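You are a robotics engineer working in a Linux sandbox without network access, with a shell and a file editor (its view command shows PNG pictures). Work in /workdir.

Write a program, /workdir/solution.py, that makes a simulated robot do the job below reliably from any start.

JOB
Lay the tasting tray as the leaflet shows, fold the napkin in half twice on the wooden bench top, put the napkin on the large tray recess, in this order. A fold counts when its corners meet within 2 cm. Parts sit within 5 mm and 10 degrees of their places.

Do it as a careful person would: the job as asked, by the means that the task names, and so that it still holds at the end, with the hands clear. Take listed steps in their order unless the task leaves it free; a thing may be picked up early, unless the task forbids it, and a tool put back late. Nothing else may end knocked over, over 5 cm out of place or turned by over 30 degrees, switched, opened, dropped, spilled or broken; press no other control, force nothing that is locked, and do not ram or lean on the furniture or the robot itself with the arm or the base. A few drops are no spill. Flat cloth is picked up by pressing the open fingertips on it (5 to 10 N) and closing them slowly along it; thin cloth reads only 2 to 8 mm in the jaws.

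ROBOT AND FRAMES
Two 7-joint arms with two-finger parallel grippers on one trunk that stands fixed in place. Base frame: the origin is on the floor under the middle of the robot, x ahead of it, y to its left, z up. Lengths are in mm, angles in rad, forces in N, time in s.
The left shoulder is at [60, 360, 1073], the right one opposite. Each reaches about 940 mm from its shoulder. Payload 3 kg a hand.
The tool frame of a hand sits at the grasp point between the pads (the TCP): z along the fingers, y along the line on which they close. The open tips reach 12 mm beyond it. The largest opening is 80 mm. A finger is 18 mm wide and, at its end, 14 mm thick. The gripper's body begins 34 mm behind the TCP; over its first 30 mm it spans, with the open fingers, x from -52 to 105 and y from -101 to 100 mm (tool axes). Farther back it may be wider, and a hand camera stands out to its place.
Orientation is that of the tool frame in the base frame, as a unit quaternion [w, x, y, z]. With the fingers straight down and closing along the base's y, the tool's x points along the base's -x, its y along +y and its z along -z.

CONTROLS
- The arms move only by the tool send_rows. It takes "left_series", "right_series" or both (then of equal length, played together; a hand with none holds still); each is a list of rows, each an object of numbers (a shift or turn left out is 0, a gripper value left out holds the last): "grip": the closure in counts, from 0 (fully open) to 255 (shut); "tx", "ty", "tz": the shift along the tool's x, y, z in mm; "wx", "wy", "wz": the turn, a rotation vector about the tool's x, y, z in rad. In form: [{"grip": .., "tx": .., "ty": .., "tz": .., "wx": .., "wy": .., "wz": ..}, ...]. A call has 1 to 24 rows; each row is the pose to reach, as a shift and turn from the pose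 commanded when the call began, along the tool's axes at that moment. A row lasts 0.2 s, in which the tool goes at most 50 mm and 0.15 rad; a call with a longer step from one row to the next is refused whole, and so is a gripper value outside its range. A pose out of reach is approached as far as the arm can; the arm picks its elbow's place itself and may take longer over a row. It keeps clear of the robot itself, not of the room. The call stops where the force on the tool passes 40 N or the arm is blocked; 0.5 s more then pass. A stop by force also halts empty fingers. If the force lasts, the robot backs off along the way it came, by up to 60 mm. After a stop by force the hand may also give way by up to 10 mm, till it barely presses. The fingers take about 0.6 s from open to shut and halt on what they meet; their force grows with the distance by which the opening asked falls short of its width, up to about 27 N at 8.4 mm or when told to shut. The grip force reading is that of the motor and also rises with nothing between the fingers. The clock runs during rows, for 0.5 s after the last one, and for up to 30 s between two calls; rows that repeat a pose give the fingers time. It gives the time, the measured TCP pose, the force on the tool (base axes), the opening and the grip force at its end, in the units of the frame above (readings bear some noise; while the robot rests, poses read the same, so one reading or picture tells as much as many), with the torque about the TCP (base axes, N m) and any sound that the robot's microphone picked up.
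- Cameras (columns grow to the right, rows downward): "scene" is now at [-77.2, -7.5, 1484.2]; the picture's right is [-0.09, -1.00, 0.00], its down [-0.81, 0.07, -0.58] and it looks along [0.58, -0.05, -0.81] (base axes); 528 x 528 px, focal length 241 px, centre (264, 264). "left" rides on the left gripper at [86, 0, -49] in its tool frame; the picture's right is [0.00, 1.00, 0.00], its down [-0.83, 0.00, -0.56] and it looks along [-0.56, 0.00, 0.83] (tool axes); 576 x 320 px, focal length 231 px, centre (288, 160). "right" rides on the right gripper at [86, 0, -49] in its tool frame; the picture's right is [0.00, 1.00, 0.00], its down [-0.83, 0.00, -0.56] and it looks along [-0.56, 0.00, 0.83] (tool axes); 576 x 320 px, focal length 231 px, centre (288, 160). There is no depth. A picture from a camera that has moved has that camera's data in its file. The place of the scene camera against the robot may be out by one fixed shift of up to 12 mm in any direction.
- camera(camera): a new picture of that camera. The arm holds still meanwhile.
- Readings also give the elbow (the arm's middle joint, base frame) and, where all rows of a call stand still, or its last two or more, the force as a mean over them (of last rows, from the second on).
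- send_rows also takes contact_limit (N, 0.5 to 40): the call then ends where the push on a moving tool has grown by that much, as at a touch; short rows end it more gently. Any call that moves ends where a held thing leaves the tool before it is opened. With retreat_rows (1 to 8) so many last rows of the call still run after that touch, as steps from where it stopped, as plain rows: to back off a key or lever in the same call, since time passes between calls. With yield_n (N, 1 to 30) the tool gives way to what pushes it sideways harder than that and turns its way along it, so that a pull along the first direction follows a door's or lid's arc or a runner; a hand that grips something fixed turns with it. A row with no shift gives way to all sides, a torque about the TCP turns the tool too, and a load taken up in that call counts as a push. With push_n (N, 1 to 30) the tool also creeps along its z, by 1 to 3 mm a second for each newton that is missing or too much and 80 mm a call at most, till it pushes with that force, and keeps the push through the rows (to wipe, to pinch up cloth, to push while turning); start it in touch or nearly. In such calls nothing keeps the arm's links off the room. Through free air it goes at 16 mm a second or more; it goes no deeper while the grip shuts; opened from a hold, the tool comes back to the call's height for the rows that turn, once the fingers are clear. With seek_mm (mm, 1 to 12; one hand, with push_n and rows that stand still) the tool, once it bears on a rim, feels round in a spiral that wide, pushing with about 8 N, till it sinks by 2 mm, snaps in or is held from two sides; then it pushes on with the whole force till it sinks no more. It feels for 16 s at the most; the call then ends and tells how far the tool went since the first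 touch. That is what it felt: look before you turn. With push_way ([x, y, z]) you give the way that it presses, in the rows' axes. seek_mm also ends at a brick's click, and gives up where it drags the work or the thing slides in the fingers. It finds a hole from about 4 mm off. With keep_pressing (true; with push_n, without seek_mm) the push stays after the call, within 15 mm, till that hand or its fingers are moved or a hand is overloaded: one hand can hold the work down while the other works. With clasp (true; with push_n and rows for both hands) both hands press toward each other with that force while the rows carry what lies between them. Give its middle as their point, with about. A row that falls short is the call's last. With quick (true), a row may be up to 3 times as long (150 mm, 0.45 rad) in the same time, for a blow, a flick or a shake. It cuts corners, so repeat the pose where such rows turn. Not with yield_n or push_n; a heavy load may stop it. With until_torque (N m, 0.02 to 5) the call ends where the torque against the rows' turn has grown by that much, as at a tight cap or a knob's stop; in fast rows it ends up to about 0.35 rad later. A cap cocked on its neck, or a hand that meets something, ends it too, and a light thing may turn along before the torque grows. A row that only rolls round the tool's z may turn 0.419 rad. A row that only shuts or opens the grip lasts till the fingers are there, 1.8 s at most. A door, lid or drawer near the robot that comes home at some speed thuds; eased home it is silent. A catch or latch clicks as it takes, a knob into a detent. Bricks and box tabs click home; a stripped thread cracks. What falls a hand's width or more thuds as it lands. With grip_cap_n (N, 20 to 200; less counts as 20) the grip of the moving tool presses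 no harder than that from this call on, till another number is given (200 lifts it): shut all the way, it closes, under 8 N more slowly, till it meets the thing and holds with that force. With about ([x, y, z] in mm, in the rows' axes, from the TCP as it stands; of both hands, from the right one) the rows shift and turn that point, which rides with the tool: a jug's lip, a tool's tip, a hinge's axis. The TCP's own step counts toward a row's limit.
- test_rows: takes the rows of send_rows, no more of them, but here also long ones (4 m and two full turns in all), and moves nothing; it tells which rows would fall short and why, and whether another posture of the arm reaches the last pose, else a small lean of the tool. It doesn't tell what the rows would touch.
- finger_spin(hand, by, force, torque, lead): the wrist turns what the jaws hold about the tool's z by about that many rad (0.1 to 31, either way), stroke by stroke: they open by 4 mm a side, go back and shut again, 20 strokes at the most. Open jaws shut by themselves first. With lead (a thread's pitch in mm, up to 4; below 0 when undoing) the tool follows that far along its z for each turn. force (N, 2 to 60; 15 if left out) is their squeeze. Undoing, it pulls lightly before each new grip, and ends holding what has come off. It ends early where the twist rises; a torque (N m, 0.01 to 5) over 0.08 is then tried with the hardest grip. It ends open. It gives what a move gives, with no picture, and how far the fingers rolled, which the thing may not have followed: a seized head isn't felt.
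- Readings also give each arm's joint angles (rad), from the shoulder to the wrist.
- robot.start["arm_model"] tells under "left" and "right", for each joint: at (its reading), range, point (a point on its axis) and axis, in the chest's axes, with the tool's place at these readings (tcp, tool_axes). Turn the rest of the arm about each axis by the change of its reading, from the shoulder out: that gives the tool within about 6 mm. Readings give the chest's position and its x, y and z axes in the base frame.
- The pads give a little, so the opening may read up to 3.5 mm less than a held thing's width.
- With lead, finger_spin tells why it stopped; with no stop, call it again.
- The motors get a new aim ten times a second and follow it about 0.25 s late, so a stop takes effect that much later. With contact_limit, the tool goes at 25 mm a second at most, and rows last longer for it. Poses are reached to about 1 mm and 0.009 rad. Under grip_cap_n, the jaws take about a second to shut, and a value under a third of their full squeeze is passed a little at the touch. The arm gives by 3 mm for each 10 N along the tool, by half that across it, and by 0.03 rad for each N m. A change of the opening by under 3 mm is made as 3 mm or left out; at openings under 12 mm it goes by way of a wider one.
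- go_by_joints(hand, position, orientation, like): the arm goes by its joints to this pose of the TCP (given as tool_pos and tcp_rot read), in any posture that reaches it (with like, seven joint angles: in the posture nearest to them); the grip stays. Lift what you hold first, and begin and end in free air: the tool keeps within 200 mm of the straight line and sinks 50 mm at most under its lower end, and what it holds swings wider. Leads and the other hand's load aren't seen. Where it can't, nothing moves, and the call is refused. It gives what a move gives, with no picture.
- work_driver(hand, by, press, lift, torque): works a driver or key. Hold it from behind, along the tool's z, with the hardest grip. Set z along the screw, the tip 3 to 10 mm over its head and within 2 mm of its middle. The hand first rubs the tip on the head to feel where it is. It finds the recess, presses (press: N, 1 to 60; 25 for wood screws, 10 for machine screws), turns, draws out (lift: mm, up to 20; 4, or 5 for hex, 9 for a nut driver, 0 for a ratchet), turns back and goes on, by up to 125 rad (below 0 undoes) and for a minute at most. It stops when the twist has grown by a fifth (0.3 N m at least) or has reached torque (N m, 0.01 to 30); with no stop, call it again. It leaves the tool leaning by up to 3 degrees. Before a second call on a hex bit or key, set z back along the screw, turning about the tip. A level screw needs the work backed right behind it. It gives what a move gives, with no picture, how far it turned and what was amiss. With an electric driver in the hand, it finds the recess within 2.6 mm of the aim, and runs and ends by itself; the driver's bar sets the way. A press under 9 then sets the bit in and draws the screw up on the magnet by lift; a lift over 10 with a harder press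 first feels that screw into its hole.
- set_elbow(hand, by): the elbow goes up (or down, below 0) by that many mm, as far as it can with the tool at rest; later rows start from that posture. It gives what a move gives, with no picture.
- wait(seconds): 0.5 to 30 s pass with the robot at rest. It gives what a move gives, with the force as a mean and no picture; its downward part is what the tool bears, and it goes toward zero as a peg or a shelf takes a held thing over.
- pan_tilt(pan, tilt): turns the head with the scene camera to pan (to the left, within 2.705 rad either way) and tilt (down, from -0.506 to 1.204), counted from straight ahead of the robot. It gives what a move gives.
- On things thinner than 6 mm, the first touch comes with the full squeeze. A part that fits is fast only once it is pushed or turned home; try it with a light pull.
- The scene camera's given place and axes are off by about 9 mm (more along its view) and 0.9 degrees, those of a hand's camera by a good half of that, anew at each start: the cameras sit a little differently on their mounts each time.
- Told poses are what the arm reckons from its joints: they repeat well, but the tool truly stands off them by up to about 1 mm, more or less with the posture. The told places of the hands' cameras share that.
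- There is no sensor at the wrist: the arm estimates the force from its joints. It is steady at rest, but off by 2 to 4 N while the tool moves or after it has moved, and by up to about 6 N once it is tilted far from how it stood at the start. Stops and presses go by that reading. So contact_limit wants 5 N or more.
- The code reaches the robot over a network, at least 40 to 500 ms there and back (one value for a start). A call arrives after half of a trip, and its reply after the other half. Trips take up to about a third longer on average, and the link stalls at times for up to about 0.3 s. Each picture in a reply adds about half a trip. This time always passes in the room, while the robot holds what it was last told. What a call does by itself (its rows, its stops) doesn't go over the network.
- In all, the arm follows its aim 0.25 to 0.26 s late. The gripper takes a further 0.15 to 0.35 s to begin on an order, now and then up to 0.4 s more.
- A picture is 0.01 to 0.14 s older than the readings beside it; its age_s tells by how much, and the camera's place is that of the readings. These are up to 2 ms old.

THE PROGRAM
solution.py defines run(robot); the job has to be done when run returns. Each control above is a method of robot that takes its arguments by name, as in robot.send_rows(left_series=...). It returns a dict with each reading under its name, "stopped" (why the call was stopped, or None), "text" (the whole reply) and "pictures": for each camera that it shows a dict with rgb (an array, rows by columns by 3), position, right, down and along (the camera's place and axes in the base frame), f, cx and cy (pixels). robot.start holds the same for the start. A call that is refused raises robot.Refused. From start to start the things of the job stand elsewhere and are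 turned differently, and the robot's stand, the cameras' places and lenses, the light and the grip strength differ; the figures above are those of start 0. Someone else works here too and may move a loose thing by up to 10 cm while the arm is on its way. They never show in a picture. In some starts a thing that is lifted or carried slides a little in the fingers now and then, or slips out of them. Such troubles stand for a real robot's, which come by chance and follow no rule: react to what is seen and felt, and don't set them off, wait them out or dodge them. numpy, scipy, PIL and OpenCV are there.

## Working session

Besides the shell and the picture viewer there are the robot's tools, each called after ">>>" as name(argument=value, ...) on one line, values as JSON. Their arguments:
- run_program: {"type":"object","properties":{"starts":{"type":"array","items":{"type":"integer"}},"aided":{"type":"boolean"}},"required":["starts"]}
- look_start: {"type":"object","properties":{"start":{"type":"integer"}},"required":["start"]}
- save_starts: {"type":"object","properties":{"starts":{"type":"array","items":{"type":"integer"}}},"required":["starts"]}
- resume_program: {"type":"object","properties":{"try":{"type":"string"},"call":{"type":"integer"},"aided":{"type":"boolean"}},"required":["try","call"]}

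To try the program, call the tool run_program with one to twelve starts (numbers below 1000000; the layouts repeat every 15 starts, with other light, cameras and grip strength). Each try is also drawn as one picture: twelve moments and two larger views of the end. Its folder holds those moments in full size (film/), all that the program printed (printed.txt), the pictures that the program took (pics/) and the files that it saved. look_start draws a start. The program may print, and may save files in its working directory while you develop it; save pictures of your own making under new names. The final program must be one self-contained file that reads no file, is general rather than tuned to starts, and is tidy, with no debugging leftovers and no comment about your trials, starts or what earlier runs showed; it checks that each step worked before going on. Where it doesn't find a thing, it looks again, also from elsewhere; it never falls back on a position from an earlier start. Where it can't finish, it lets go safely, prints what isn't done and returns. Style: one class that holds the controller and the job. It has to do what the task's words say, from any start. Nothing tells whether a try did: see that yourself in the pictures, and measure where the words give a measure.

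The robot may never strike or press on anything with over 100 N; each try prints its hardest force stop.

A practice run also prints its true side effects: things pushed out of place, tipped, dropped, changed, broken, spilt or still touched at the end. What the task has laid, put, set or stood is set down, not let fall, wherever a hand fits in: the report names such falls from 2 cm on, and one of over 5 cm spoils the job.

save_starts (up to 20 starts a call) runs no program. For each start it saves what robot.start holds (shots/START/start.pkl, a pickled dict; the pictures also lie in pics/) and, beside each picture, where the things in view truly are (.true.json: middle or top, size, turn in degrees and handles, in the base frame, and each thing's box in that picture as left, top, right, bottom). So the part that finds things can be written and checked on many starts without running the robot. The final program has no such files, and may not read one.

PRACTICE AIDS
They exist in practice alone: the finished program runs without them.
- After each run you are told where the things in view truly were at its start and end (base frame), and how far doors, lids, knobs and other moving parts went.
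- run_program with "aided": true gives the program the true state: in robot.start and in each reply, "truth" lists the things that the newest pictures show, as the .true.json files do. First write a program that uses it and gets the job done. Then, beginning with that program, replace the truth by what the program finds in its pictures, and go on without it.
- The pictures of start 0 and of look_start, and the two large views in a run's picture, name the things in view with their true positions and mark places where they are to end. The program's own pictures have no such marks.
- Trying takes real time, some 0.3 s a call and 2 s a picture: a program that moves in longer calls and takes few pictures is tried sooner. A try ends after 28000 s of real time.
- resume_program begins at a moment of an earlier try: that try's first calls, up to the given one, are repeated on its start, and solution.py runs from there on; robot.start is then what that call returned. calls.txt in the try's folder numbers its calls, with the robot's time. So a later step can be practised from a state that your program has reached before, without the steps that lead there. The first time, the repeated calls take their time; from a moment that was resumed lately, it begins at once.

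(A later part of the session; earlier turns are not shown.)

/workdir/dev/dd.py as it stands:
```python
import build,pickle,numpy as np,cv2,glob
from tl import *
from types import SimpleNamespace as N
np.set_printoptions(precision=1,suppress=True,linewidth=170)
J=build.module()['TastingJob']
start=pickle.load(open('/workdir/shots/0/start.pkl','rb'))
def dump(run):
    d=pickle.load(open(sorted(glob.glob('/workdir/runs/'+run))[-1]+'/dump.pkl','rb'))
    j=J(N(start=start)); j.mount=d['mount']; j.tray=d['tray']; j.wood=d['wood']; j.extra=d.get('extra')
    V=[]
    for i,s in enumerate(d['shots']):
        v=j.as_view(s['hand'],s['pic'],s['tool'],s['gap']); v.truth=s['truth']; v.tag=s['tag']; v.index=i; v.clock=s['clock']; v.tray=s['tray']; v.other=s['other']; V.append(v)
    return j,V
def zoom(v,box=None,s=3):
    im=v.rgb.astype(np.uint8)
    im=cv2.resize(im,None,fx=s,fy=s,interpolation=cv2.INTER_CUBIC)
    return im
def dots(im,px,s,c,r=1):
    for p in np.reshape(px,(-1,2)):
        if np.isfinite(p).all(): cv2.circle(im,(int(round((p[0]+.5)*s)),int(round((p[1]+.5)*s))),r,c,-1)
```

```bash
cd /workdir/dev && cat p7_fold.py && cat fake.py && cat e_cloth.py e_q.py
```

```text
    # ------------------------------------------------------------------ spreading the napkin

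    SIDE = 300.0
    # The napkin is drawn out aslant, as the right hand reaches only the near right of the free bench.
    LANE_YAW = -35.0

    def find_lane(self, view):
        """Chooses the stretch of bare bench on which the napkin is drawn out and folded."""
        cell = 2.0
        cells = self.grid(self.tray[:2] + [-400, 60], self.tray[:2] + [220, 860], cell, self.bench + 2)
        pixels = self.project(view, cells)
        seen = self.sample(view.clear, pixels) > 0.99
        rosy, cool, light = np.moveaxis(self.sample(self.tones(view), pixels), -1, 0)
        napkin = ndimage.binary_opening(self.sample(self.likeness(view, "napkin"), pixels) > 0.3, iterations=3)
        napkin = ndimage.binary_dilation(ndimage.binary_fill_holes(napkin), iterations=14)
        rough = np.abs(light - ndimage.median_filter(light, 15)) > 0.2
        taken = ((np.abs(rosy) > 0.07) | (np.abs(cool) > 0.13) | rough) & seen & ~napkin
        taken = self.ring_mean(taken.astype(np.float32), 0, 4) > 0.15
        taken |= (np.abs(self.to_tray(cells)[..., :2]) < self.TRAY_HALF).all(-1) | (np.cumsum(seen, 0) == 0)
        crowding = np.clip(1 - ndimage.distance_transform_edt(~taken) * cell / 25, 0, 1).astype(np.float32)
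        patch = self.grid((-250, -250), (251, 251), cell, 0.0) @ self.turn("z", self.LANE_YAW)
        needed = (patch[..., 0] > 0.15 * patch[..., 1] - 55) & (patch[..., 0] < 156) & (np.abs(patch[..., 1]) < self.SIDE / 2)
        cost = cv2.filter2D(crowding, -1, needed.astype(np.float32), borderType=cv2.BORDER_REPLICATE)
        far_right = cells[..., :2] + self.turn("z", self.LANE_YAW)[:2, :2] @ [self.SIDE / 2, -self.SIDE / 2]
        stretch = np.linalg.norm(far_right - self.forward("right", self.joints("right"))[2][1, :2], axis=-1)
        cost += 0.5 * cells[..., 0] + 0.3 * cells[..., 1] + 8 * np.maximum(stretch - 790, 0)
        row, column = np.unravel_index(np.argmin(cost), cost.shape)
        self.lane = Record(origin=cells[row, column, :2], yaw=self.LANE_YAW)
        beyond = np.flatnonzero(taken[:row, column - 70:column + 10].mean(1) > 0.8)
        self.brink = Record(origin=np.array([cells[beyond.max(initial=0), 0, 0], self.lane.origin[1] - 100]), yaw=0.0)

    def spot(self, lane, along, across=0.0):
        """A point of a lane: along the way that the napkin is drawn out, and to the left of it."""
        return lane.origin + along * self.level(lane.yaw) + across * self.level(lane.yaw + 90)

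    def along(self, lane, stations, span, across=0.0, step=14.0, **options):
        """Takes both hands through stations (along, height) of a lane, a span apart."""
        self.lead_pair([(self.spot(lane, along, across), height) for along, height in stations], lane.yaw, span,
                       step=step, **options)

    def survey_napkin(self):
        """The napkin's whole outline, seen from above with both hands out of the way."""
        self.take_turn("left")
        self.set_gap("left", 80)
        places = [self.from_tray((x, y, 0)) for x, y in ((-55, 430), (-120, 500), (-20, 260), (-150, 250))]
        outline = None
        while places:
            view = self.look_at("left", self.over_bench(places.pop(0), 0), 380, 0, -15, (0, 10, 20))
            if view is None:
                continue
            if self.lane is None:
                self.find_lane(view)
            last, outline = outline, self.napkin_outline(view) or outline
            if outline and (outline.sure.mean() > 0.97 or last):
                break
            if outline:
                places.insert(0, outline.points.mean(0) + [30, 0])
        if outline is None:
            raise self.Trouble("the napkin is not in sight")
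        return outline

    def rim_hold(self, outline):
        """A place within the left hand's reach on the rim, a hand's width from one of the corners:
        best on a straight edge beside a square corner."""
        holds = []
        for corner, side in itertools.product(self.corners(outline), (-1, 1)):
            flaws = (self.crookedness(outline, corner.index + 8 * side, corner.index + 105 * side)
                     + abs(corner.opening - 90) / 6 + min(corner.blunt, 12) / 2 + 20 * (not corner.sure))
            holds.append((flaws, self.corner_at(outline, (corner.index + 80 * side) % len(outline.points), (2, 20))))
        for _, hold in sorted(holds, key=lambda entry: entry[0]):
            if self.pinching_pose("left", hold.tip + self.PINCH_DEPTH * hold.inward,
                                  self.heading(hold.inward) + np.array([0, 180]), 44):
                return hold
        return self.farthest_corner(outline, [-1, 0])

    def take_two_corners(self, outline):
        """Gets two neighbouring corners into the hands. Hung from its rim, the napkin has a corner lowest; hung
        from the rim and that corner, it has a neighbour of it lowest, which is drawn onto the bench and pinched."""
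        if not self.pinch_rim("left", self.rim_hold(outline)):
            raise self.Trouble("the pinch at the napkin's rim caught nothing")
        yaw = float(np.clip(self.yaw_of("left"), -170, 70))
        self.lift_clear("left")
        self.lead(25, left=[((outline.points.mean(0) + self.spot(self.lane, 70)) / 2, 360, yaw),
                            (self.spot(self.brink, 90, -30), 570, yaw)])
        self.call("wait", seconds=1.5)
        self.catch_tip()
        length, stances = self.span(), ((-yaw, 0), (90, 30))
        self.along(self.brink, [(70, 340)], length - 60, 10, step=20, stances=((-yaw, 0), (80, 75)))
        self.along(self.brink, [(60, 340)], length - 40, 10, stances=stances)
        span = self.stretch(length + 50)
        self.call("wait", seconds=1.0)
        self.along(self.brink, [(-55, 330), (-55, 130), (60, 110)], span, 20, step=18, stances=stances)
        self.lead_pair([(self.spot(self.brink, 265, 10), 110)], -8, span - 5, stances, step=14)
        self.lead(left=[(self.spot(self.brink, 290, min(span / 2 - 30, 130)), 40, yaw)])
        self.release("left")
        self.take_corner("left", self.spot(self.brink, 95, 20), 0, (0, -25))

    def put_napkin_down(self):
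        """Draws the napkin onto the bench, however it is held, and takes the hands off it."""
        holder = next((hand for hand in self.HANDS if self.has_cloth(hand)), None)
        self.release(*(hand for hand in self.HANDS if hand != holder))
        if holder:
            self.take_turn(holder)
            here, yaw = self.pose(holder)[0], float(np.clip(self.yaw_of(holder), -120, 120))
            far = 290 if holder == "left" else 220
            stations = [(here, max(here[2] - self.bench, 300)), (self.spot(self.brink, 10, 20), 440),
                        (self.spot(self.brink, 40, 20), 300), (self.spot(self.brink, far, 20), 110),
                        (self.spot(self.brink, far, 20), 40)]
            self.follow({holder: [self.reaching(holder, self.over_bench(point, height), yaw) for point, height in stations]},
                        step=22)
            self.release(holder)

    # ------------------------------------------------------------------ folding the napkin

    LONG_SPAN = SIDE - 28

    def near_corners(self, outlines, yaw):
        """The left and the right corner of the edge that is nearest to one who faces this way."""
        if not all(outlines):
            raise self.Trouble("the napkin is not in sight")
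        return [self.farthest_corner(outline, -self.level(yaw - 45 * side)) for outline, side in zip(outlines, (1, -1))]

    def trailing_corners(self, span):
        """Swings the held edge back over the half that lies on the lane, and looks at the two corners of that half."""
        self.along(self.lane, [(140, 130), (75, 75)], span)
        return self.near_corners([self.napkin_outline(self.shoot(hand)) for hand in self.HANDS], self.LANE_YAW)

    def draw_out(self, span):
        """Lets the napkin hang from both hands and lays its lower half flat on the lane. Returns that half's corners."""
        for _ in range(3):
            self.along(self.lane, [(-60, 330)], span, step=18)
            self.call("wait", seconds=1.0)
            far = 170.0
            self.along(self.lane, [(-45, 300), (65, 240), (far, 160)], span)
            for _ in range(3):
                corners = self.trailing_corners(span)
                flat = (all(corner.clean for corner in corners)
                        and abs(np.linalg.norm(corners[0].tip - corners[1].tip) - self.SIDE - 3) < 12)
                short = (self.lane.origin - corners[1].tip) @ self.level(self.LANE_YAW)
                if not flat or short < 12:
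                    break
                far = min(far + short, 225)
                self.along(self.lane, [(140, 130), (far, 160)], span)
            if flat:
                return corners
            self.along(self.lane, [(110, 140), (20, 290)], span)
        raise self.Trouble("the napkin does not lie flat on the bench")

    def retake_right_corner(self, corners, span):
        """The corner that was caught in the air is laid on the bare bench and pinched afresh, close to its tip."""
        along, across = self.level(self.LANE_YAW), self.level(self.LANE_YAW + 90)
        left = corners[0].tip - 25 * along - 13 * across
        right = corners[1].tip - 42 * along + max(self.SIDE - 8 - span, 0) * across
        self.lead(10, left=[(left, 55, self.LANE_YAW - 45), (left, 45, self.LANE_YAW - 45)],
                  right=[(right + 10 * along, 45, self.LANE_YAW + 45), (right, 20, self.LANE_YAW + 45)])
        self.release("right")
        self.take_corner("right", right + 15 * along, self.LANE_YAW + 30, (0,))
        self.lift_clear("right", height=45)
        self.along(self.lane, [(50, 105)], self.LONG_SPAN)

    def press_corners(self):
        """Lets go of the corners that both hands hold on the bench, and pats down the ridges that the pinches leave."""
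        poses = {hand: self.pose(hand) for hand in self.HANDS}
        self.release(*self.HANDS)
        self.follow({hand: [(place + height * self.UP, rot, gap) for height, gap in ((50, 12), (30, 12), (-3, 12), (60, 12))]
                     for hand, (place, rot) in poses.items()}, step=8)

    def first_fold(self, outline):
        """Opens the napkin, lays one half on the lane and the corners of the other half on its corners."""
        self.take_two_corners(outline)
        self.lift_clear(*self.HANDS)
        self.along(self.lane, [(20, 240), (-40, 330)], 222, step=18)
        span = self.stretch(self.SIDE + 10)
        self.retake_right_corner(self.draw_out(span), span)
        corners = self.trailing_corners(self.LONG_SPAN)
        if not all(corner.clean for corner in corners):
            raise self.Trouble("the lower corners no longer lie flat")
        yaws = [self.LANE_YAW - 45, self.LANE_YAW + 45]
        self.lead(8, **{hand: [(corner.tip + (self.PINCH_DEPTH - 1) * self.level(yaw), height, yaw) for height in (40, 19)]
                        for hand, corner, yaw in zip(self.HANDS, corners, yaws)})
        self.press_corners()

    def second_fold(self, outline):
        """Lifts the strip by a ridge across its middle, so that its halves hang together, and draws them over the bench's
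        front edge, which wipes them flat. The new crease ends up facing the tray."""
        left, right = (corner.tip for corner in self.near_corners([outline] * 2, self.LANE_YAW))
        yaw = self.heading(left - right) - 90
        middle = (left + right) / 2 + self.SIDE / 4 * self.level(yaw)
        if not self.pinch("left", middle, (yaw,), 78, 10):
            raise self.Trouble("the pinch at the strip's middle caught nothing")
        self.lift_clear("left")
        self.lead(10, left=[(middle, 210, yaw)])
        base = np.array([self.brink.origin[0], self.from_tray((0, self.TRAY_HALF[1], 0))[1]])
        self.lead(left=[(base + [-50, 230], 210, -90)])
        self.call("wait", seconds=1.0)
        self.lead(12, left=[(base + (x, y), height, turn) for x, y, height, turn in (
            (-50, 230, 45, -90), (60, 230, 35, -90), (165, 230, 32, -90), (215, 205, 30, -120), (230, 160, 28, -155),
            (190, 85, 24, -190), (188, 76, 20, -190))])
        self.release("left")

    def carry_napkin(self, outline):
        """Draws the folded napkin by its last crease over the tray's rim, and squares it up in the recess."""
        square = self.rectangle(outline)
        yaw = self.wrap(square.yaw, 90) - 90
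        local = (outline.points - square.middle) @ self.turn("z", yaw)[:2, :2]
        crease = local[np.abs(local[:, 1]) < 12, 0].max()
        self.take_turn("right")
        if not any(self.pinch("right", square.middle + (crease - depth) * self.level(yaw), (yaw,), 36) for depth in (9, 14)):
            raise self.Trouble("the pinch at the folded napkin caught nothing")
        self.lift_clear("right", height=42)
        self.lead(8, right=[(self.from_tray((x, y, 0)), height, self.tray[3] + turn) for x, y, height, turn in (
            (15, 175, 42, -70), (3, 80, 40, -90), (0, 40, 30, -90))])
        goal = self.from_tray((*self.HOLLOWS["napkin"][:2], 0))[:2]
        for _ in range(3):
            view = self.look_at("left", self.from_tray((0, 160, 0)), 300, -60, 15, (0, 10, 20))
            far, near = self.near_corners([view and self.napkin_outline(view, 12)] * 2, self.tray[3] - 90)
            askew = self.wrap(self.heading(far.tip - near.tip) - self.tray[3])
            middle = (far.tip + near.tip) / 2 + square.long / 2 * self.level(self.tray[3] + askew - 90)
            if np.linalg.norm(goal - middle) < 2.5 and abs(askew) < 5 or np.linalg.norm(goal - middle) > 40:
                break
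            arm = self.turn("z", -askew)[:2, :2] @ (self.pose("right")[0][:2] - middle)
            self.lead(4, right=[(goal + arm, 28, self.yaw_of("right") - askew)])
        self.release("right")

    def is_folded(self, outline, long):
        shape = self.rectangle(outline)
        return -12 < shape.long - long < 32 and -12 < shape.short - self.SIDE / 2 < 22 and shape.fill > 0.85

    def do_napkin(self):
        folds = 0
        for _ in range(self.ROUNDS):
            try:
                outline = self.survey_napkin()
                if folds == 2 and self.is_folded(outline, self.SIDE / 2):
                    self.carry_napkin(outline)
                    return
                if folds == 1 and self.is_folded(outline, self.SIDE):
                    self.second_fold(outline)
                    folds = 2
                else:
                    self.first_fold(outline)
                    folds = 1
            except self.Trouble as trouble:
                self.note(trouble)
                folds = 0
                self.put_napkin_down()
        raise self.Trouble("the napkin could not be folded")

    ROUNDS = 4
# a kinematic stand-in for the robot, to check reach and code paths of the napkin moves offline
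import sys
from dd import *
from scipy.spatial.transform import Rotation as Ro
class Fake(J):
    def __init__(s, run):
        j,V=dump(run); J.__init__(s,N(start=dict(start),Refused=KeyError)); s.mount,s.tray,s.wood=j.mount,j.tray,j.wood
        s.state=dict(start); s.V=V; s.bad=0
    def put(s,h,p,R,tag=''):
        q=s.posture(h,p,R,s.joints(h)) if tag!='jump' else None
        if q is None: q=s.posture(h,p,R)
        if q is None: s.bad+=1; print('  UNREACH',h,p.round(),'yaw %.0f'%(s.heading(R[:,1])-90),'lean %.0f'%np.degrees(np.arccos(-R[2,2]))); q=s.joints(h)
        x,y,z,w=Ro.from_matrix(R).as_quat(); s.state[h+'_tool_pos']=p; s.state[h+'_tcp_rot']=[w,x,y,z]; s.state[h+'_joint angles']=q
    def apart(s):
        # least distance between hand boxes (sampled), and between wrist/forearm axes
        P=[]
        (pl,Rl),(pr,Rr)=s.pose('left'),s.pose('right')
        pts=np.concatenate([np.stack(np.meshgrid(*[np.linspace(a,b,6) for a,b in zip(*bx)]),-1).reshape(-1,3) for bx in s.hand_boxes(3)])
        d=min(s.clearance(pl,Rl,3,pr+pts@Rr.T),s.clearance(pr,Rr,3,pl+pts@Rl.T))
        for h in s.HANDS:
            t,R,pt,ax=s.forward(h,s.joints(h)); c=[pt[3],pt[5],t-R[:,2]*225,t-R[:,2]*120]
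            P.append(np.concatenate([np.linspace(a,b,8) for a,b in zip(c,c[1:])]))
        return d,np.linalg.norm(P[0][:,None]-P[1],axis=-1).min()
    def call(s,control,**a):
        s.state['stopped']=None
        if control=='go_by_joints':
            w,x,y,z=a['orientation']; s.put(a['hand'],np.array(a['position']),Ro.from_quat([x,y,z,w]).as_matrix(),'jump')
        if control=='send_rows':
            B={h:s.pose(h) for h in s.HANDS if h+'_series' in a}; n=len(a[next(iter(B))+'_series']); worst=[1e9,1e9]; lean={h:0 for h in B}
            for i in range(n):
                for h,(p,R) in B.items():
                    r=a[h+'_series'][i]; g=lambda *k:np.array([r.get(x,0.) for x in k])
                    if i%3==2 or i==n-1: s.put(h,p+R@g('tx','ty','tz'),R@Ro.from_rotvec(g('wx','wy','wz')).as_matrix()); lean[h]=max(lean[h],np.degrees(np.arccos(min(1,-s.pose(h)[1][2,2]))))
                    if 'grip' in r: s.state[h+'_finger_gap']=max(2,80*(1-r['grip']/255)); s.state[h+'_grasp_force']=20*(r['grip']>250)
                if i%3==2 or i==n-1: worst=np.minimum(worst,s.apart())
            if worst[0]<-5 or worst[1]<185: print('   near',np.round(worst),{h:(round(lean[h]),s.pose(h)[0].round().tolist()) for h in B})
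        return True
    def C(s,tip,yaw): return N(tip=np.array(tip,float),inward=s.level(yaw),sure=True,clean=True,opening=90,blunt=0,index=0)
    def shoot(s,h): return None
    def see_corner(s,h,near,yaw):
        s.set_gap(h,80); s.look_at(h,s.over_bench(near,0),230,yaw,-15,(0,10,20,30,40)); return s.C(near-(25 if s.stage!='f2' else 35)*s.level(yaw),yaw)
    def hanging_shape(s):
        top=s.pose('left')[0]
        for yaw in (112,52,82):
            s.shot=False; s.look_at("right", s.over_bench(top, 220), 280, yaw, 70, (0, -8)); 
            if not s.shot: print('  NO VIEW',yaw)
        return np.array([top+[x*h/90+s.off[0],y*h/90+s.off[1],h-s.length] for h in range(0,120,3) for x in(-30,0,30) for y in(-30,0,30)])
    def shoot(s,h): s.shot=True
    def stretch(s,most):
        (l,R),r=s.pose('left'),s.pose('right')[0]; s.line('left',r+s.unit(l-r)*(most-45),R); return s.span()
    def rim_hold(s,o): return s.C(o.points.mean(0)+[-50,0],s.ry)
    def napkin_outline(s,*a): return True
    def near_corners(s,o,yaw):
        if yaw<-60: return [s.C(s.from_tray((x,190,0))[:2],0) for x in (80,-72)]
        return [s.C(s.spot(s.lane,s.t,a),0) for a in (152,-152)]
    def rectangle(s,o): return N(middle=o.points.mean(0),yaw=s.sq,long=160)
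if __name__=='__main__':
  for run in sys.argv[1:]:
    f=Fake(run); v=[v for v in f.V if 'survey' in v.tag] or [v for v in f.V if v.hand=='left']
    J.find_lane(f,v[0]); TL=f.from_tray((0,212.5,0))[1]; print(run,'lane',f.lane.origin,f.brink.origin,'TL %.0f'%TL); f.stage=''
    o=N(points=np.array([f.lane.origin+[140,-40]]))
    for f.length,f.ry,f.off,f.t in ((260,0,(60,60),-30),(400,-170,(-60,-60),30)):
        print('fold1',f.length); f.take_turn('left'); f.first_fold(o)
    f.t=0; print('fold2'); f.take_turn('left'); f.stage='f2'; f.second_fold(o)
    f.sq=10; c=np.array([f.brink.origin[0]+178,TL+140]); print('carry'); f.carry_napkin(N(points=c+np.array([f.level(a)*78 for a in range(0,360,5)])))


class Cl(Dev):
    show_napkin = False
    def note(self, t): self.log('NOTE', t)
    def mark(self, *a):
        self.log('MARK', *a)
    def own(self):
        nap = [t for t in getattr(self, 'last_truth', []) if t['name'] == 'napkin']
        return np.array(nap[0]['own_corners'], float) if nap else None
    def held_corner(self, hand):
        C = self.own()
        if C is None: return ''
        d = np.linalg.norm(C - self.pose(hand)[0], axis=1); k = np.argsort(d)
        return 'c%d@%.0f c%d@%.0f' % (k[0], d[k[0]], k[1], d[k[1]])
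    def snap(self, tag):
        o = self.robot.camera(camera='scene')
        self.more = getattr(self, 'more', {}); self.scenes = getattr(self, 'scenes', [])
        self.scenes.append((tag, self.state['clock'], o['pictures']['scene'], o.get('truth', [])))
        if any(t['name'] == 'napkin' for t in o.get('truth', [])): self.last_truth = o['truth']
        self.extra = self.scenes
    def pinch(self, hand, point, yaws, gap, *k):
        ok = super().pinch(hand, point, yaws, gap, *k)
        p, R = self.pose(hand)
        self.shoot(hand)
        self.log('pinch', hand[0], ok, p.round(), 'y%.0f p%.0f' % (self.yaw_of(hand), np.degrees(np.arcsin(-R[2, 0]))), 'gap', self.gap(hand), self.held_corner(hand))
        return ok
    def farthest_corner(self, o, way):
        c = super().farthest_corner(o, way); C = self.own()
        t = '' if C is None else 'c%d@%.0f' % (np.argmin(np.linalg.norm(C[:, :2] - c.tip, axis=1)), np.linalg.norm(C[:, :2] - c.tip, axis=1).min())
        self.log('corner', c.tip.round(), '%.0f open %.0f blunt %.0f' % (self.heading(c.inward), c.opening, c.blunt), c.sure, c.clean, t); return c
    def hanging_shape(self):
        S = super().hanging_shape(); C = self.own(); p = S[S[:, 2] < S[:, 2].min() + 4].mean(0); top = self.pose('left')[0]
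        self.log('hangs', (p - top).round(), '' if C is None else (C[np.argsort(C[:, 2])[:2]] - p).round().tolist()); return S
    def catch_tip(self):
        super().catch_tip(); self.shoot('right')
        self.log('caught', self.gap('right'), 'y%.0f' % self.yaw_of('right'), self.held_corner('right'))
    def stretch(self, most):
        a = self.span(); s = super().stretch(most); self.log('stretch %.0f -> %.0f of %.0f' % (a, s, most)); return s
    def find_lane(self, view):
        super().find_lane(view); self.log('lane', self.lane.origin, self.brink.origin); self.more = dict(getattr(self, 'more', {}), lane=self.lane.origin, brink=self.brink.origin)
    def call(self, control, **a):
        if 'contact_limit' in a and self.lane is not None:
            return TastingJob.call(self, control, **a)
        ok = super().call(control, **a)
        if control == 'wait' and self.lane is not None:
            self.snap('hang'); self.log('hung', *[(h[0], self.gap(h), self.held_corner(h)) for h in self.HANDS if self.has_cloth(h)])
        return ok
    def report(self, tag):
        C = self.own()
        if C is not None: self.log('MARK', tag, 'd01 d12 d23 d30', np.linalg.norm(C - np.roll(C, -1, 0), axis=1).round(), 'diag', np.linalg.norm(C - np.roll(C, 2, 0), axis=1)[:2].round())
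    def lane_xy(self, d): return (np.asarray(d)[..., :2] @ self.turn('z', self.LANE_YAW)[:2, :2]).round()
    def is_folded(self, o, long):
        r = self.rectangle(o); ok = super().is_folded(o, long); C = self.own(); t = ''
        if C is not None:
            pairs = sorted(itertools.combinations(range(4), 2), key=lambda p: np.linalg.norm(C[p[0]] - C[p[1]]))[:2 if long > 200 else 6]
            t = [(p, round(float(np.linalg.norm(C[p[0]] - C[p[1]])))) for p in pairs], self.lane_xy(C[:, :2] - self.lane.origin).tolist(), (C[:, 2] - 740).tolist()
        self.log('MARK folded', long, ok, '%.0fx%.0f fill %.2f' % (r.long, r.short, r.fill), t); return ok
    def final(self):
        self.take_turn('left'); self.set_gap('left', 80)
        v = self.look_at('left', self.from_tray((0, 102, 0)), 330, 0, 0, (0, 10, 20, 30))
        t = [t for t in v.truth if t['name'] == 'napkin']
        if t: self.log('MARK final', (self.to_tray(t[0]['centre']) - [0, 102.3, 0]).round(), (self.to_tray(t[0]['own_corners']) - [0, 102.3, 0]).round().tolist())
    def take_two_corners(self, *a):
        self.log('STEP take_two_corners'); return super().take_two_corners(*a)
    def second_fold(self, *a):
        self.log('STEP second_fold'); return super().second_fold(*a)
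    def carry_napkin(self, *a):
        self.log('STEP carry_napkin'); return super().carry_napkin(*a)
    def retake_right_corner(self, *a):
        self.log('STEP retake'); return super().retake_right_corner(*a)
    def release(self, *hands, **k):
        P = [self.pose(h)[0] for h in hands]
        super().release(*hands, **k)
        if len(hands) == 2:
            self.snap('released'); self.log('MARK released', self.lane_xy(np.array(P)[:, :2] - self.lane.origin).tolist(), self.corner_list())
    def corner_list(self):
        C = self.own(); return np.c_[self.lane_xy(C[:, :2] - self.lane.origin), C[:, 2] - 740].astype(int).tolist()
    def trailing_corners(self, span):
        c = super().trailing_corners(span); self.log('MARK trailing', self.lane_xy(np.array([k.tip for k in c]) - self.lane.origin).tolist(), [k.clean for k in c], self.corner_list()); return c


def run(robot):
    j = Cl(robot)
    try:
        for view in j.calibrate():
            j.note_parts(view)
        for slot in j.CAKES + ("card",):
            if slot not in j.loose: j.search_for(slot)
        for slot in j.CAKES + ("card",):
            if j.to_tray(j.loose[slot].place)[1] > 225: j.lay(slot)
        j.log('LAID')
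        j.do_napkin()
        j.final()
    except Exception:
        j.log(traceback.format_exc())
    j.dump()
```

```bash
cd /workdir/dev && cat p0_head.py p1_motion.py && cat e_log.py e_6.py nl.sh
```

```text
"""Lays the tasting tray, spreads and folds the napkin, and puts it in the large recess.

Lengths are in mm and angles in degrees, in the robot's base frame unless said otherwise.
"""
import itertools
from types import SimpleNamespace as Record

import cv2
import numpy as np
from scipy import ndimage
from scipy.optimize import least_squares
from scipy.spatial import cKDTree
from scipy.spatial.transform import Rotation


class TastingJob:
    """The controller of both arms, what the cameras find, and the steps of the job."""

    class Trouble(Exception):
        """A step did not go as planned."""

    HANDS = ("left", "right")
    UP = np.array([0.0, 0.0, 1.0])
    CAMERA_IN_TOOL = np.array([86.0, 0.0, -49.0])
    TIP = 12.0
    EASY_POSTURE = np.array([0.0, 0.2, 0.0, 1.9, 0.0, 1.1, 0.0])

    def __init__(self, robot):
        self.robot = robot
        self.state = robot.start
        self.model = robot.start["arm_model"]
        self.mount = {hand: np.zeros(6) for hand in self.HANDS}
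        self.wood = {}
        self.tray = None
        self.loose = {}
        self.laid = {}
        self.lane = None
        self.brink = None

    # ------------------------------------------------------------------ geometry

    @staticmethod
    def turn(axis, degrees):
        """The rotation matrix about an axis, given as a letter or a vector."""
        axis = np.eye(3)["xyz".index(axis)] if isinstance(axis, str) else np.asarray(axis, float)
        return cv2.Rodrigues(axis / np.linalg.norm(axis) * np.radians(degrees))[0]

    @classmethod
    def facing(cls, yaw=0.0, pitch=0.0, roll=0.0):
        """A tool orientation. At zero the fingers point down and the camera is on the robot's side;
        pitch swings the fingers away from the camera, roll swings them along the closing line."""
        return cls.turn("z", yaw) @ cls.turn("y", -pitch) @ cls.turn("x", roll) @ np.diag([-1.0, 1.0, -1.0])

    @staticmethod
    def unit(vector):
        vector = np.asarray(vector, float)
        return vector / np.maximum(np.linalg.norm(vector, axis=-1, keepdims=True), 1e-9)

    @staticmethod
    def wrap(degrees, period=360.0):
        return (degrees + period / 2) % period - period / 2

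    @staticmethod
    def heading(vector):
        return float(np.degrees(np.arctan2(vector[1], vector[0])))

    # ------------------------------------------------------------------ kinematics

    def forward(self, hand, angles):
        """The tool's pose at these joint angles, and a point and the axis of each joint."""
        arm = self.model[hand]
        rot, shift = np.eye(3), np.array(self.state["chest position"], float)
        points, axes = np.zeros((7, 3)), np.zeros((7, 3))
        for i in range(7):
            point, axis = np.array(arm["point"][i]), np.array(arm["axis"][i])
            points[i], axes[i] = rot @ point + shift, rot @ axis
            rot = rot @ cv2.Rodrigues(axis * (angles[i] - arm["at"][i]))[0]
            shift = points[i] - rot @ point
        return rot @ np.array(arm["tcp"]) + shift, rot @ np.array(arm["tool_axes"]).T, points, axes

    def posture(self, hand, place, rot, seed=None):
        """Joint angles with the elbow up that reach a pose well inside the limits, or None."""
        low, high = np.array(self.model[hand]["range"]).T + np.array([[0.1], [-0.1]])
        low[3] = 0.62
        if seed is None:
            starts = [np.r_[self.EASY_POSTURE[:6], wrist] for wrist in np.linspace(low[6], high[6], 7)[1::2]]
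            starts.sort(key=lambda q: -np.trace(self.forward(hand, q)[1].T @ rot))
        else:
            starts = [np.array(seed, float)]
        pull = np.array([0.0, 0.0, 1.0, 0.0, 0.5, 0.0, 0.0])
        for angles in starts[:2]:
            for step in range(60):
                here, frame, points, axes = self.forward(hand, angles)
                error = np.r_[(place - here) / 300, cv2.Rodrigues(rot @ frame.T)[0].ravel()]
                if step > 12 and np.linalg.norm(error) < 0.002:
                    return angles
                jacobian = np.r_[np.cross(axes, here - points).T / 300, axes.T]
                stuck = ((angles <= low) | (angles >= high)) & ((jacobian.T @ error > 0) == (angles >= high))
                jacobian[:, stuck] = 0
                inverse = jacobian.T @ np.linalg.inv(jacobian @ jacobian.T + 0.002 * np.eye(6))
                change = inverse @ error
                if step < 12:
                    change -= 0.3 * (np.eye(7) - inverse @ jacobian) @ (pull * angles)
                angles = np.clip(angles + change * min(1.0, 0.5 / (np.abs(change).max() + 1e-9)), low, high)
        return None

    # ------------------------------------------------------------------ moving

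    def pose(self, hand):
        w, x, y, z = self.state[hand + "_tcp_rot"]
        return np.array(self.state[hand + "_tool_pos"], float), Rotation.from_quat([x, y, z, w]).as_matrix()

    def gap(self, hand):
        return float(self.state[hand + "_finger_gap"])

    def joints(self, hand):
        return np.array(self.state[hand + "_joint angles"], float)

    def call(self, control, **arguments):
        """Runs a control, keeps its readings and tells whether it ran to its end."""
        self.state = getattr(self.robot, control)(**arguments)
        return not self.state["stopped"]

    @staticmethod
    def counts(gap):
        return float(np.clip(255 * (1 - gap / 80), 0, 255))

    def follow(self, paths, step=38.0, swing=0.12, **options):
        """Takes one or both hands through lists of poses, in step with each other, and tells whether they
        got to the end. A pose is (place, orientation) or (place, orientation, finger gap)."""
        trail = {hand: [] for hand in paths}
        last = {hand: self.pose(hand) for hand in paths}
        for poses in zip(*paths.values()):
            legs = {hand: (np.asarray(pose[0], float) - last[hand][0],
                           Rotation.from_matrix(last[hand][1].T @ pose[1]).as_rotvec())
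                    for hand, pose in zip(paths, poses)}
            count = 1 + int(max(max(np.linalg.norm(d) / step, np.linalg.norm(w) / swing) for d, w in legs.values()))
            for hand, pose in zip(paths, poses):
                (place, rot), (shift, spin) = last[hand], legs[hand]
                trail[hand] += [(place + shift * t, rot @ cv2.Rodrigues(spin * t)[0], *pose[2:])
                                for t in np.arange(1, count + 1) / count]
                last[hand] = (np.asarray(pose[0], float), pose[1])
        total = len(next(iter(trail.values())))
        for batch in np.array_split(np.arange(total), -(-total // 22)):
            series = {}
            for hand in paths:
                place, rot = self.pose(hand)
                rows = []
                for index in batch:
                    there, frame, *gap = trail[hand][index]
                    values = np.r_[rot.T @ (there - place), Rotation.from_matrix(rot.T @ frame).as_rotvec()]
                    rows.append(dict(zip(("tx", "ty", "tz", "wx", "wy", "wz"), values.tolist())))
                    if gap:
                        rows[-1]["grip"] = self.counts(gap[0])
                series[hand + "_series"] = rows
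            if not self.call("send_rows", **series, **options):
                return False
            for hand in paths:
                (place, rot), (there, frame, *_) = self.pose(hand), trail[hand][batch[-1]]
                if np.linalg.norm(there - place) > 10 or Rotation.from_matrix(rot.T @ frame).magnitude() > 0.1:
                    return False
        return True

    def line(self, hand, place, rot=None, **options):
        """A straight move; tells whether it ran to its end."""
        return self.follow({hand: [(place, self.pose(hand)[1] if rot is None else rot)]}, **options)

    def settle(self, hand, place, rot, within=0.5):
        """Takes out what is left of the error after a move."""
        for _ in range(3):
            here, frame = self.pose(hand)
            if np.linalg.norm(place - here) < within and Rotation.from_matrix(frame.T @ rot).magnitude() < 0.007:
                return
            self.line(hand, place, rot, step=10)

    def set_gap(self, hand, gap, rows=1, **options):
        gaps = np.linspace(self.gap(hand), gap, rows + 1)[1:]
        return self.call("send_rows", **{hand + "_series": [{"grip": self.counts(g)} for g in gaps]}, **options)

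    def jump(self, hand, place, rot):
        """A move by the joints through free air, into the posture with the elbow up."""
        place = np.asarray(place, float)
        angles = self.posture(hand, place, rot)
        if angles is None:
            return False
        x, y, z, w = Rotation.from_matrix(rot).as_quat().tolist()
        try:
            return self.call("go_by_joints", hand=hand, position=place.tolist(), orientation=[w, x, y, z],
                             like=angles.tolist())
        except self.robot.Refused:
            return False

    def hand_boxes(self, gap):
        """The fingers, body and camera as boxes (low corner, high corner) in the tool's frame."""
        boxes = [((-52, -101, -140), (45, 101, -34)), ((0, -32, -140), (106, 32, -34))]
        for top, end, thick in ((-6, self.TIP, 14), (-12, -6, 18), (-18, -12, 22), (-34, -18, 30)):
            boxes += [((-10, gap / 2, top), (10, gap / 2 + thick, end)), ((-10, -gap / 2 - thick, top), (10, -gap / 2, end))]
        return np.array(boxes, float)

    def hand_depth(self, rot, gap=80.0, boxes=slice(None)):
        """How far the lowest point of the hand lies below the TCP."""
        low, high = np.moveaxis(self.hand_boxes(gap)[boxes], 1, 0)
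        return float(np.maximum(-low * rot[2], -high * rot[2]).sum(1).max())

    def clearance(self, place, rot, gap, points):
        """The least distance from the hand to any of the points; below zero where one is inside it."""
        if len(points) == 0:
            return np.inf
        low, high = np.moveaxis(self.hand_boxes(gap), 1, 0)
        local = ((points - place) @ rot)[:, None]
        outside = np.maximum(low - local, local - high)
        return float((np.linalg.norm(np.maximum(outside, 0), axis=-1) + np.minimum(outside.max(-1), 0)).min())

    def travel(self, hand, place, rot):
        """Takes an empty hand to a pose, passing above all that stands on the bench."""
        place = np.asarray(place, float)
        if self.posture(hand, place, rot) is None:
            return False
        here, frame = self.pose(hand)
        ceiling = (self.bench if self.tray is not None else place[2] - 300) + 85
        floor = ceiling + max(self.hand_depth(rot), self.hand_depth(frame))
        spin = self.posture(hand, place, rot, self.joints(hand))
        near = (spin is not None and np.linalg.norm(place - here) < 250 and abs(self.joints(hand)[2]) < 0.7
                and np.abs(spin - self.joints(hand)).max() < 1.2)
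        floor += 0 if near else 35
        above = [np.r_[point[:2], max(point[2], floor)] for point in (here, place)]
        if near:
            return self.follow({hand: [(above[0], frame), (above[1], rot), (place, rot)]})
        if here[2] < floor - 1:
            self.line(hand, above[0], frame)
        if not self.jump(hand, above[1], rot):
            return False
        return above[1][2] < place[2] + 1 or self.line(hand, place, rot)

    def park(self, hand):
        """Takes a hand out of the other one's way."""
        home = np.array([430.0, 450.0 if hand == "left" else -450.0, 1030.0])
        if np.linalg.norm(self.pose(hand)[0] - home) > 20 and not self.travel(hand, home, self.facing()):
            self.follow({hand: [(np.r_[self.pose(hand)[0][:2], home[2]], self.pose(hand)[1]), (home, self.facing())]})

    def take_turn(self, hand):
        self.park("right" if hand == "left" else "left")



import pickle, traceback, time, os
np.set_printoptions(precision=1, suppress=True, linewidth=170)
class Dev(TastingJob):
    out = None
    def log(self, *a):
        if Dev.out is None: Dev.out = open('log.txt', 'w')
        print('%.0f' % self.state['clock'], *a, file=Dev.out, flush=True)
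    def shoot(self, hand):
        o = self.robot.camera(camera=hand)
        v = self.as_view(hand, o['pictures'][hand], self.pose(hand), self.gap(hand))
        v.truth = o.get('truth', [])
        self.last_truth = v.truth
        self.shots = getattr(self, 'shots', [])
        import inspect
        tag = '/'.join(f.function for f in inspect.stack()[1:5] if f.function not in ('look_at', 'wrapped', 'run', '<listcomp>', '<module>', '_run_code', '_run_module_as_main'))
        v.index = len(self.shots)
        self.shots.append(dict(hand=hand, pic=o['pictures'][hand], tool=v.tool, gap=v.gap, truth=v.truth, tag=tag, clock=self.state['clock'],
                               tray=None if self.tray is None else self.tray.copy(), other=self.pose('left' if hand == 'right' else 'right')))
        nap = [t for t in v.truth if t['name'] == 'napkin']
        if nap and getattr(self, 'show_napkin', False): self.log('   shot', v.index, hand, tag, np.array(nap[0]['own_corners']).astype(int).tolist(), nap[0]['lies_open'])
        return v
    def call(self, control, **a):
        ok = super().call(control, **a)
        if not ok: self.log('  STOP', self.state['stopped'][:70].replace('the force on the tool','F').replace('stopped in ','').replace('changed by as much as','chg'), 'z', [(round(float(self.pose(h)[0][2]),1), self.state[h+'_force']) for h in self.HANDS if h+'_series' in a])
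        extra = [x for x in self.state['text'].split('\n') if not x.startswith(('left', 'right', 'chest', 'head', 'clock', 'stopped'))]
        extra = [x for x in extra if x.strip() and 'stops so far' not in x and 'picture' not in x]
        if extra: self.log('  TEXT', str(extra)[:160])
        return ok
    def truth_of(self, part):
        key = {'cake': 'petit', 'fork': 'fork', 'card': 'card'}[part.kind]
        c = part.place + (27 * part.rot[:, 0] if part.kind == 'fork' else -4.4 * part.rot[:, 2] if part.kind == 'card' else 0)
        T = [t for t in self.last_truth if key in t['name']]
        if not T: return ''
        t = min(T, key=lambda t: np.linalg.norm(t['centre'] - c))
        return 'err %s yaw %.0f tilt %s/%.0f' % (c - t['centre'], self.wrap(self.heading(part.rot[:, 0]) - t['yaw'] - 90, 90), t['tilt'], np.degrees(np.arccos(min(1, part.rot[2, 2]))))
    def inspect(self, slot):
        p = super().inspect(slot); self.log('inspect', slot, p.place, '%.2f' % p.support, self.truth_of(p)); return p
    def search_for(self, slot):
        self.log('search', slot); super().search_for(slot)
    def pick(self, slot, hand, plan):
        ok = super().pick(slot, hand, plan)
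        self.log('pick', slot, hand, ok, 'cost %.1f' % plan.cost, plan.hold[0], 'pitch %.0f' % np.degrees(np.arcsin(plan.hold[1][2, 0])), 'lean', plan.lean, 'gap', self.gap(hand), self.state[hand + '_grasp_force']); return ok
    def put_down(self, slot, hand, plan, relay):
        h = plan.hold[0].copy()
        try: r = super().put_down(slot, hand, plan, relay)
        except self.Trouble as e: self.log('TROUBLE', e); raise
        if np.abs(h - plan.hold[0]).max() > 1: self.log('  HOLD changed', slot, h, plan.hold[0])
        return r
    def route(self, slot, hand, hold, place, rot):
        t = time.process_time(); w = super().route(slot, hand, hold, place, rot)
        top = max(p[2] for p, _ in w) - self.bench - hold[0][2] - self.STANCE[self.loose[slot].kind]
        self.log('  route', slot, len(w), 'top %.0f' % top, 'HIGH' if top > 45 else '', 'cpu %.1f' % (time.process_time() - t)); return w
    def carry(self, slot, hand, hold, place, rot):
        try: super().carry(slot, hand, hold, place, rot)
        finally:
            if 'truth' in self.robot.start:
                self.shoot(hand); self.log('  carried', slot, self.gap(hand), self.truth_of(self.held_part(hand, self.loose[slot], hold)))
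    def set_gap(self, hand, gap, rows=1, **k):
        if gap == 14 and 'truth' in self.robot.start:
            self.shoot(hand); t=[t for t in self.last_truth if 'card' in t['name']]
            if t: self.log('  card before release', self.to_tray(t[0]['centre']), t[0]['tilt'], self.to_tray(self.pose(hand)[0]))
        return super().set_gap(hand, gap, rows, **k)
    def follow(self, paths, **k):
        ok = super().follow(paths, **k)
        if not ok and not self.state['stopped']: self.log('  SHORT', {h: (self.pose(h)[0], p[-1][0], self.joints(h)) for h, p in paths.items()})
        return ok
    def measure_seated(self, slot, views):
        part, ok = super().measure_seated(slot, views)
        self.log('seated', slot, ok, part.place - self.seat(slot).place, '%.2f' % part.support, self.truth_of(part)); return part, ok
    def dump(self):
        pickle.dump(dict(shots=getattr(self, 'shots', []), mount=self.mount, tray=self.tray, wood=self.wood, laid=self.laid, extra=getattr(self, 'extra', None), model=self.model, more=getattr(self, 'more', {})), open('dump.pkl', 'wb'))


def run(robot):
    j = Cl(robot)
    try:
        j.lay_tray(j.calibrate())
        j.log('LAID')
        j.do_napkin()
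        j.final()
    except Exception:
        j.log(traceback.format_exc())
    j.dump()
# nl.sh RUNPREFIX [regex]: the napkin part of the logs, short
for d in $(ls -d /workdir/runs/$1* | sort -V); do echo "== $(basename $d)"; if grep -q LAID $d/log.txt; then sed -n '/LAID/,$p' $d/log.txt; else grep -q inspect $d/log.txt && tail -2 $d/log.txt || cat $d/log.txt; fi | grep -E "${2:-pinch |hangs|NOTE|MARK|Trouble|Error|SHORT|STOP}" | grep -v "shot.*pinch" | grep -v "^  *raise" | sed 's/, /,/g; s/  */ /g; s/\[ /[/g; s/array//g' | cut -c1-${3:-120}; done
```

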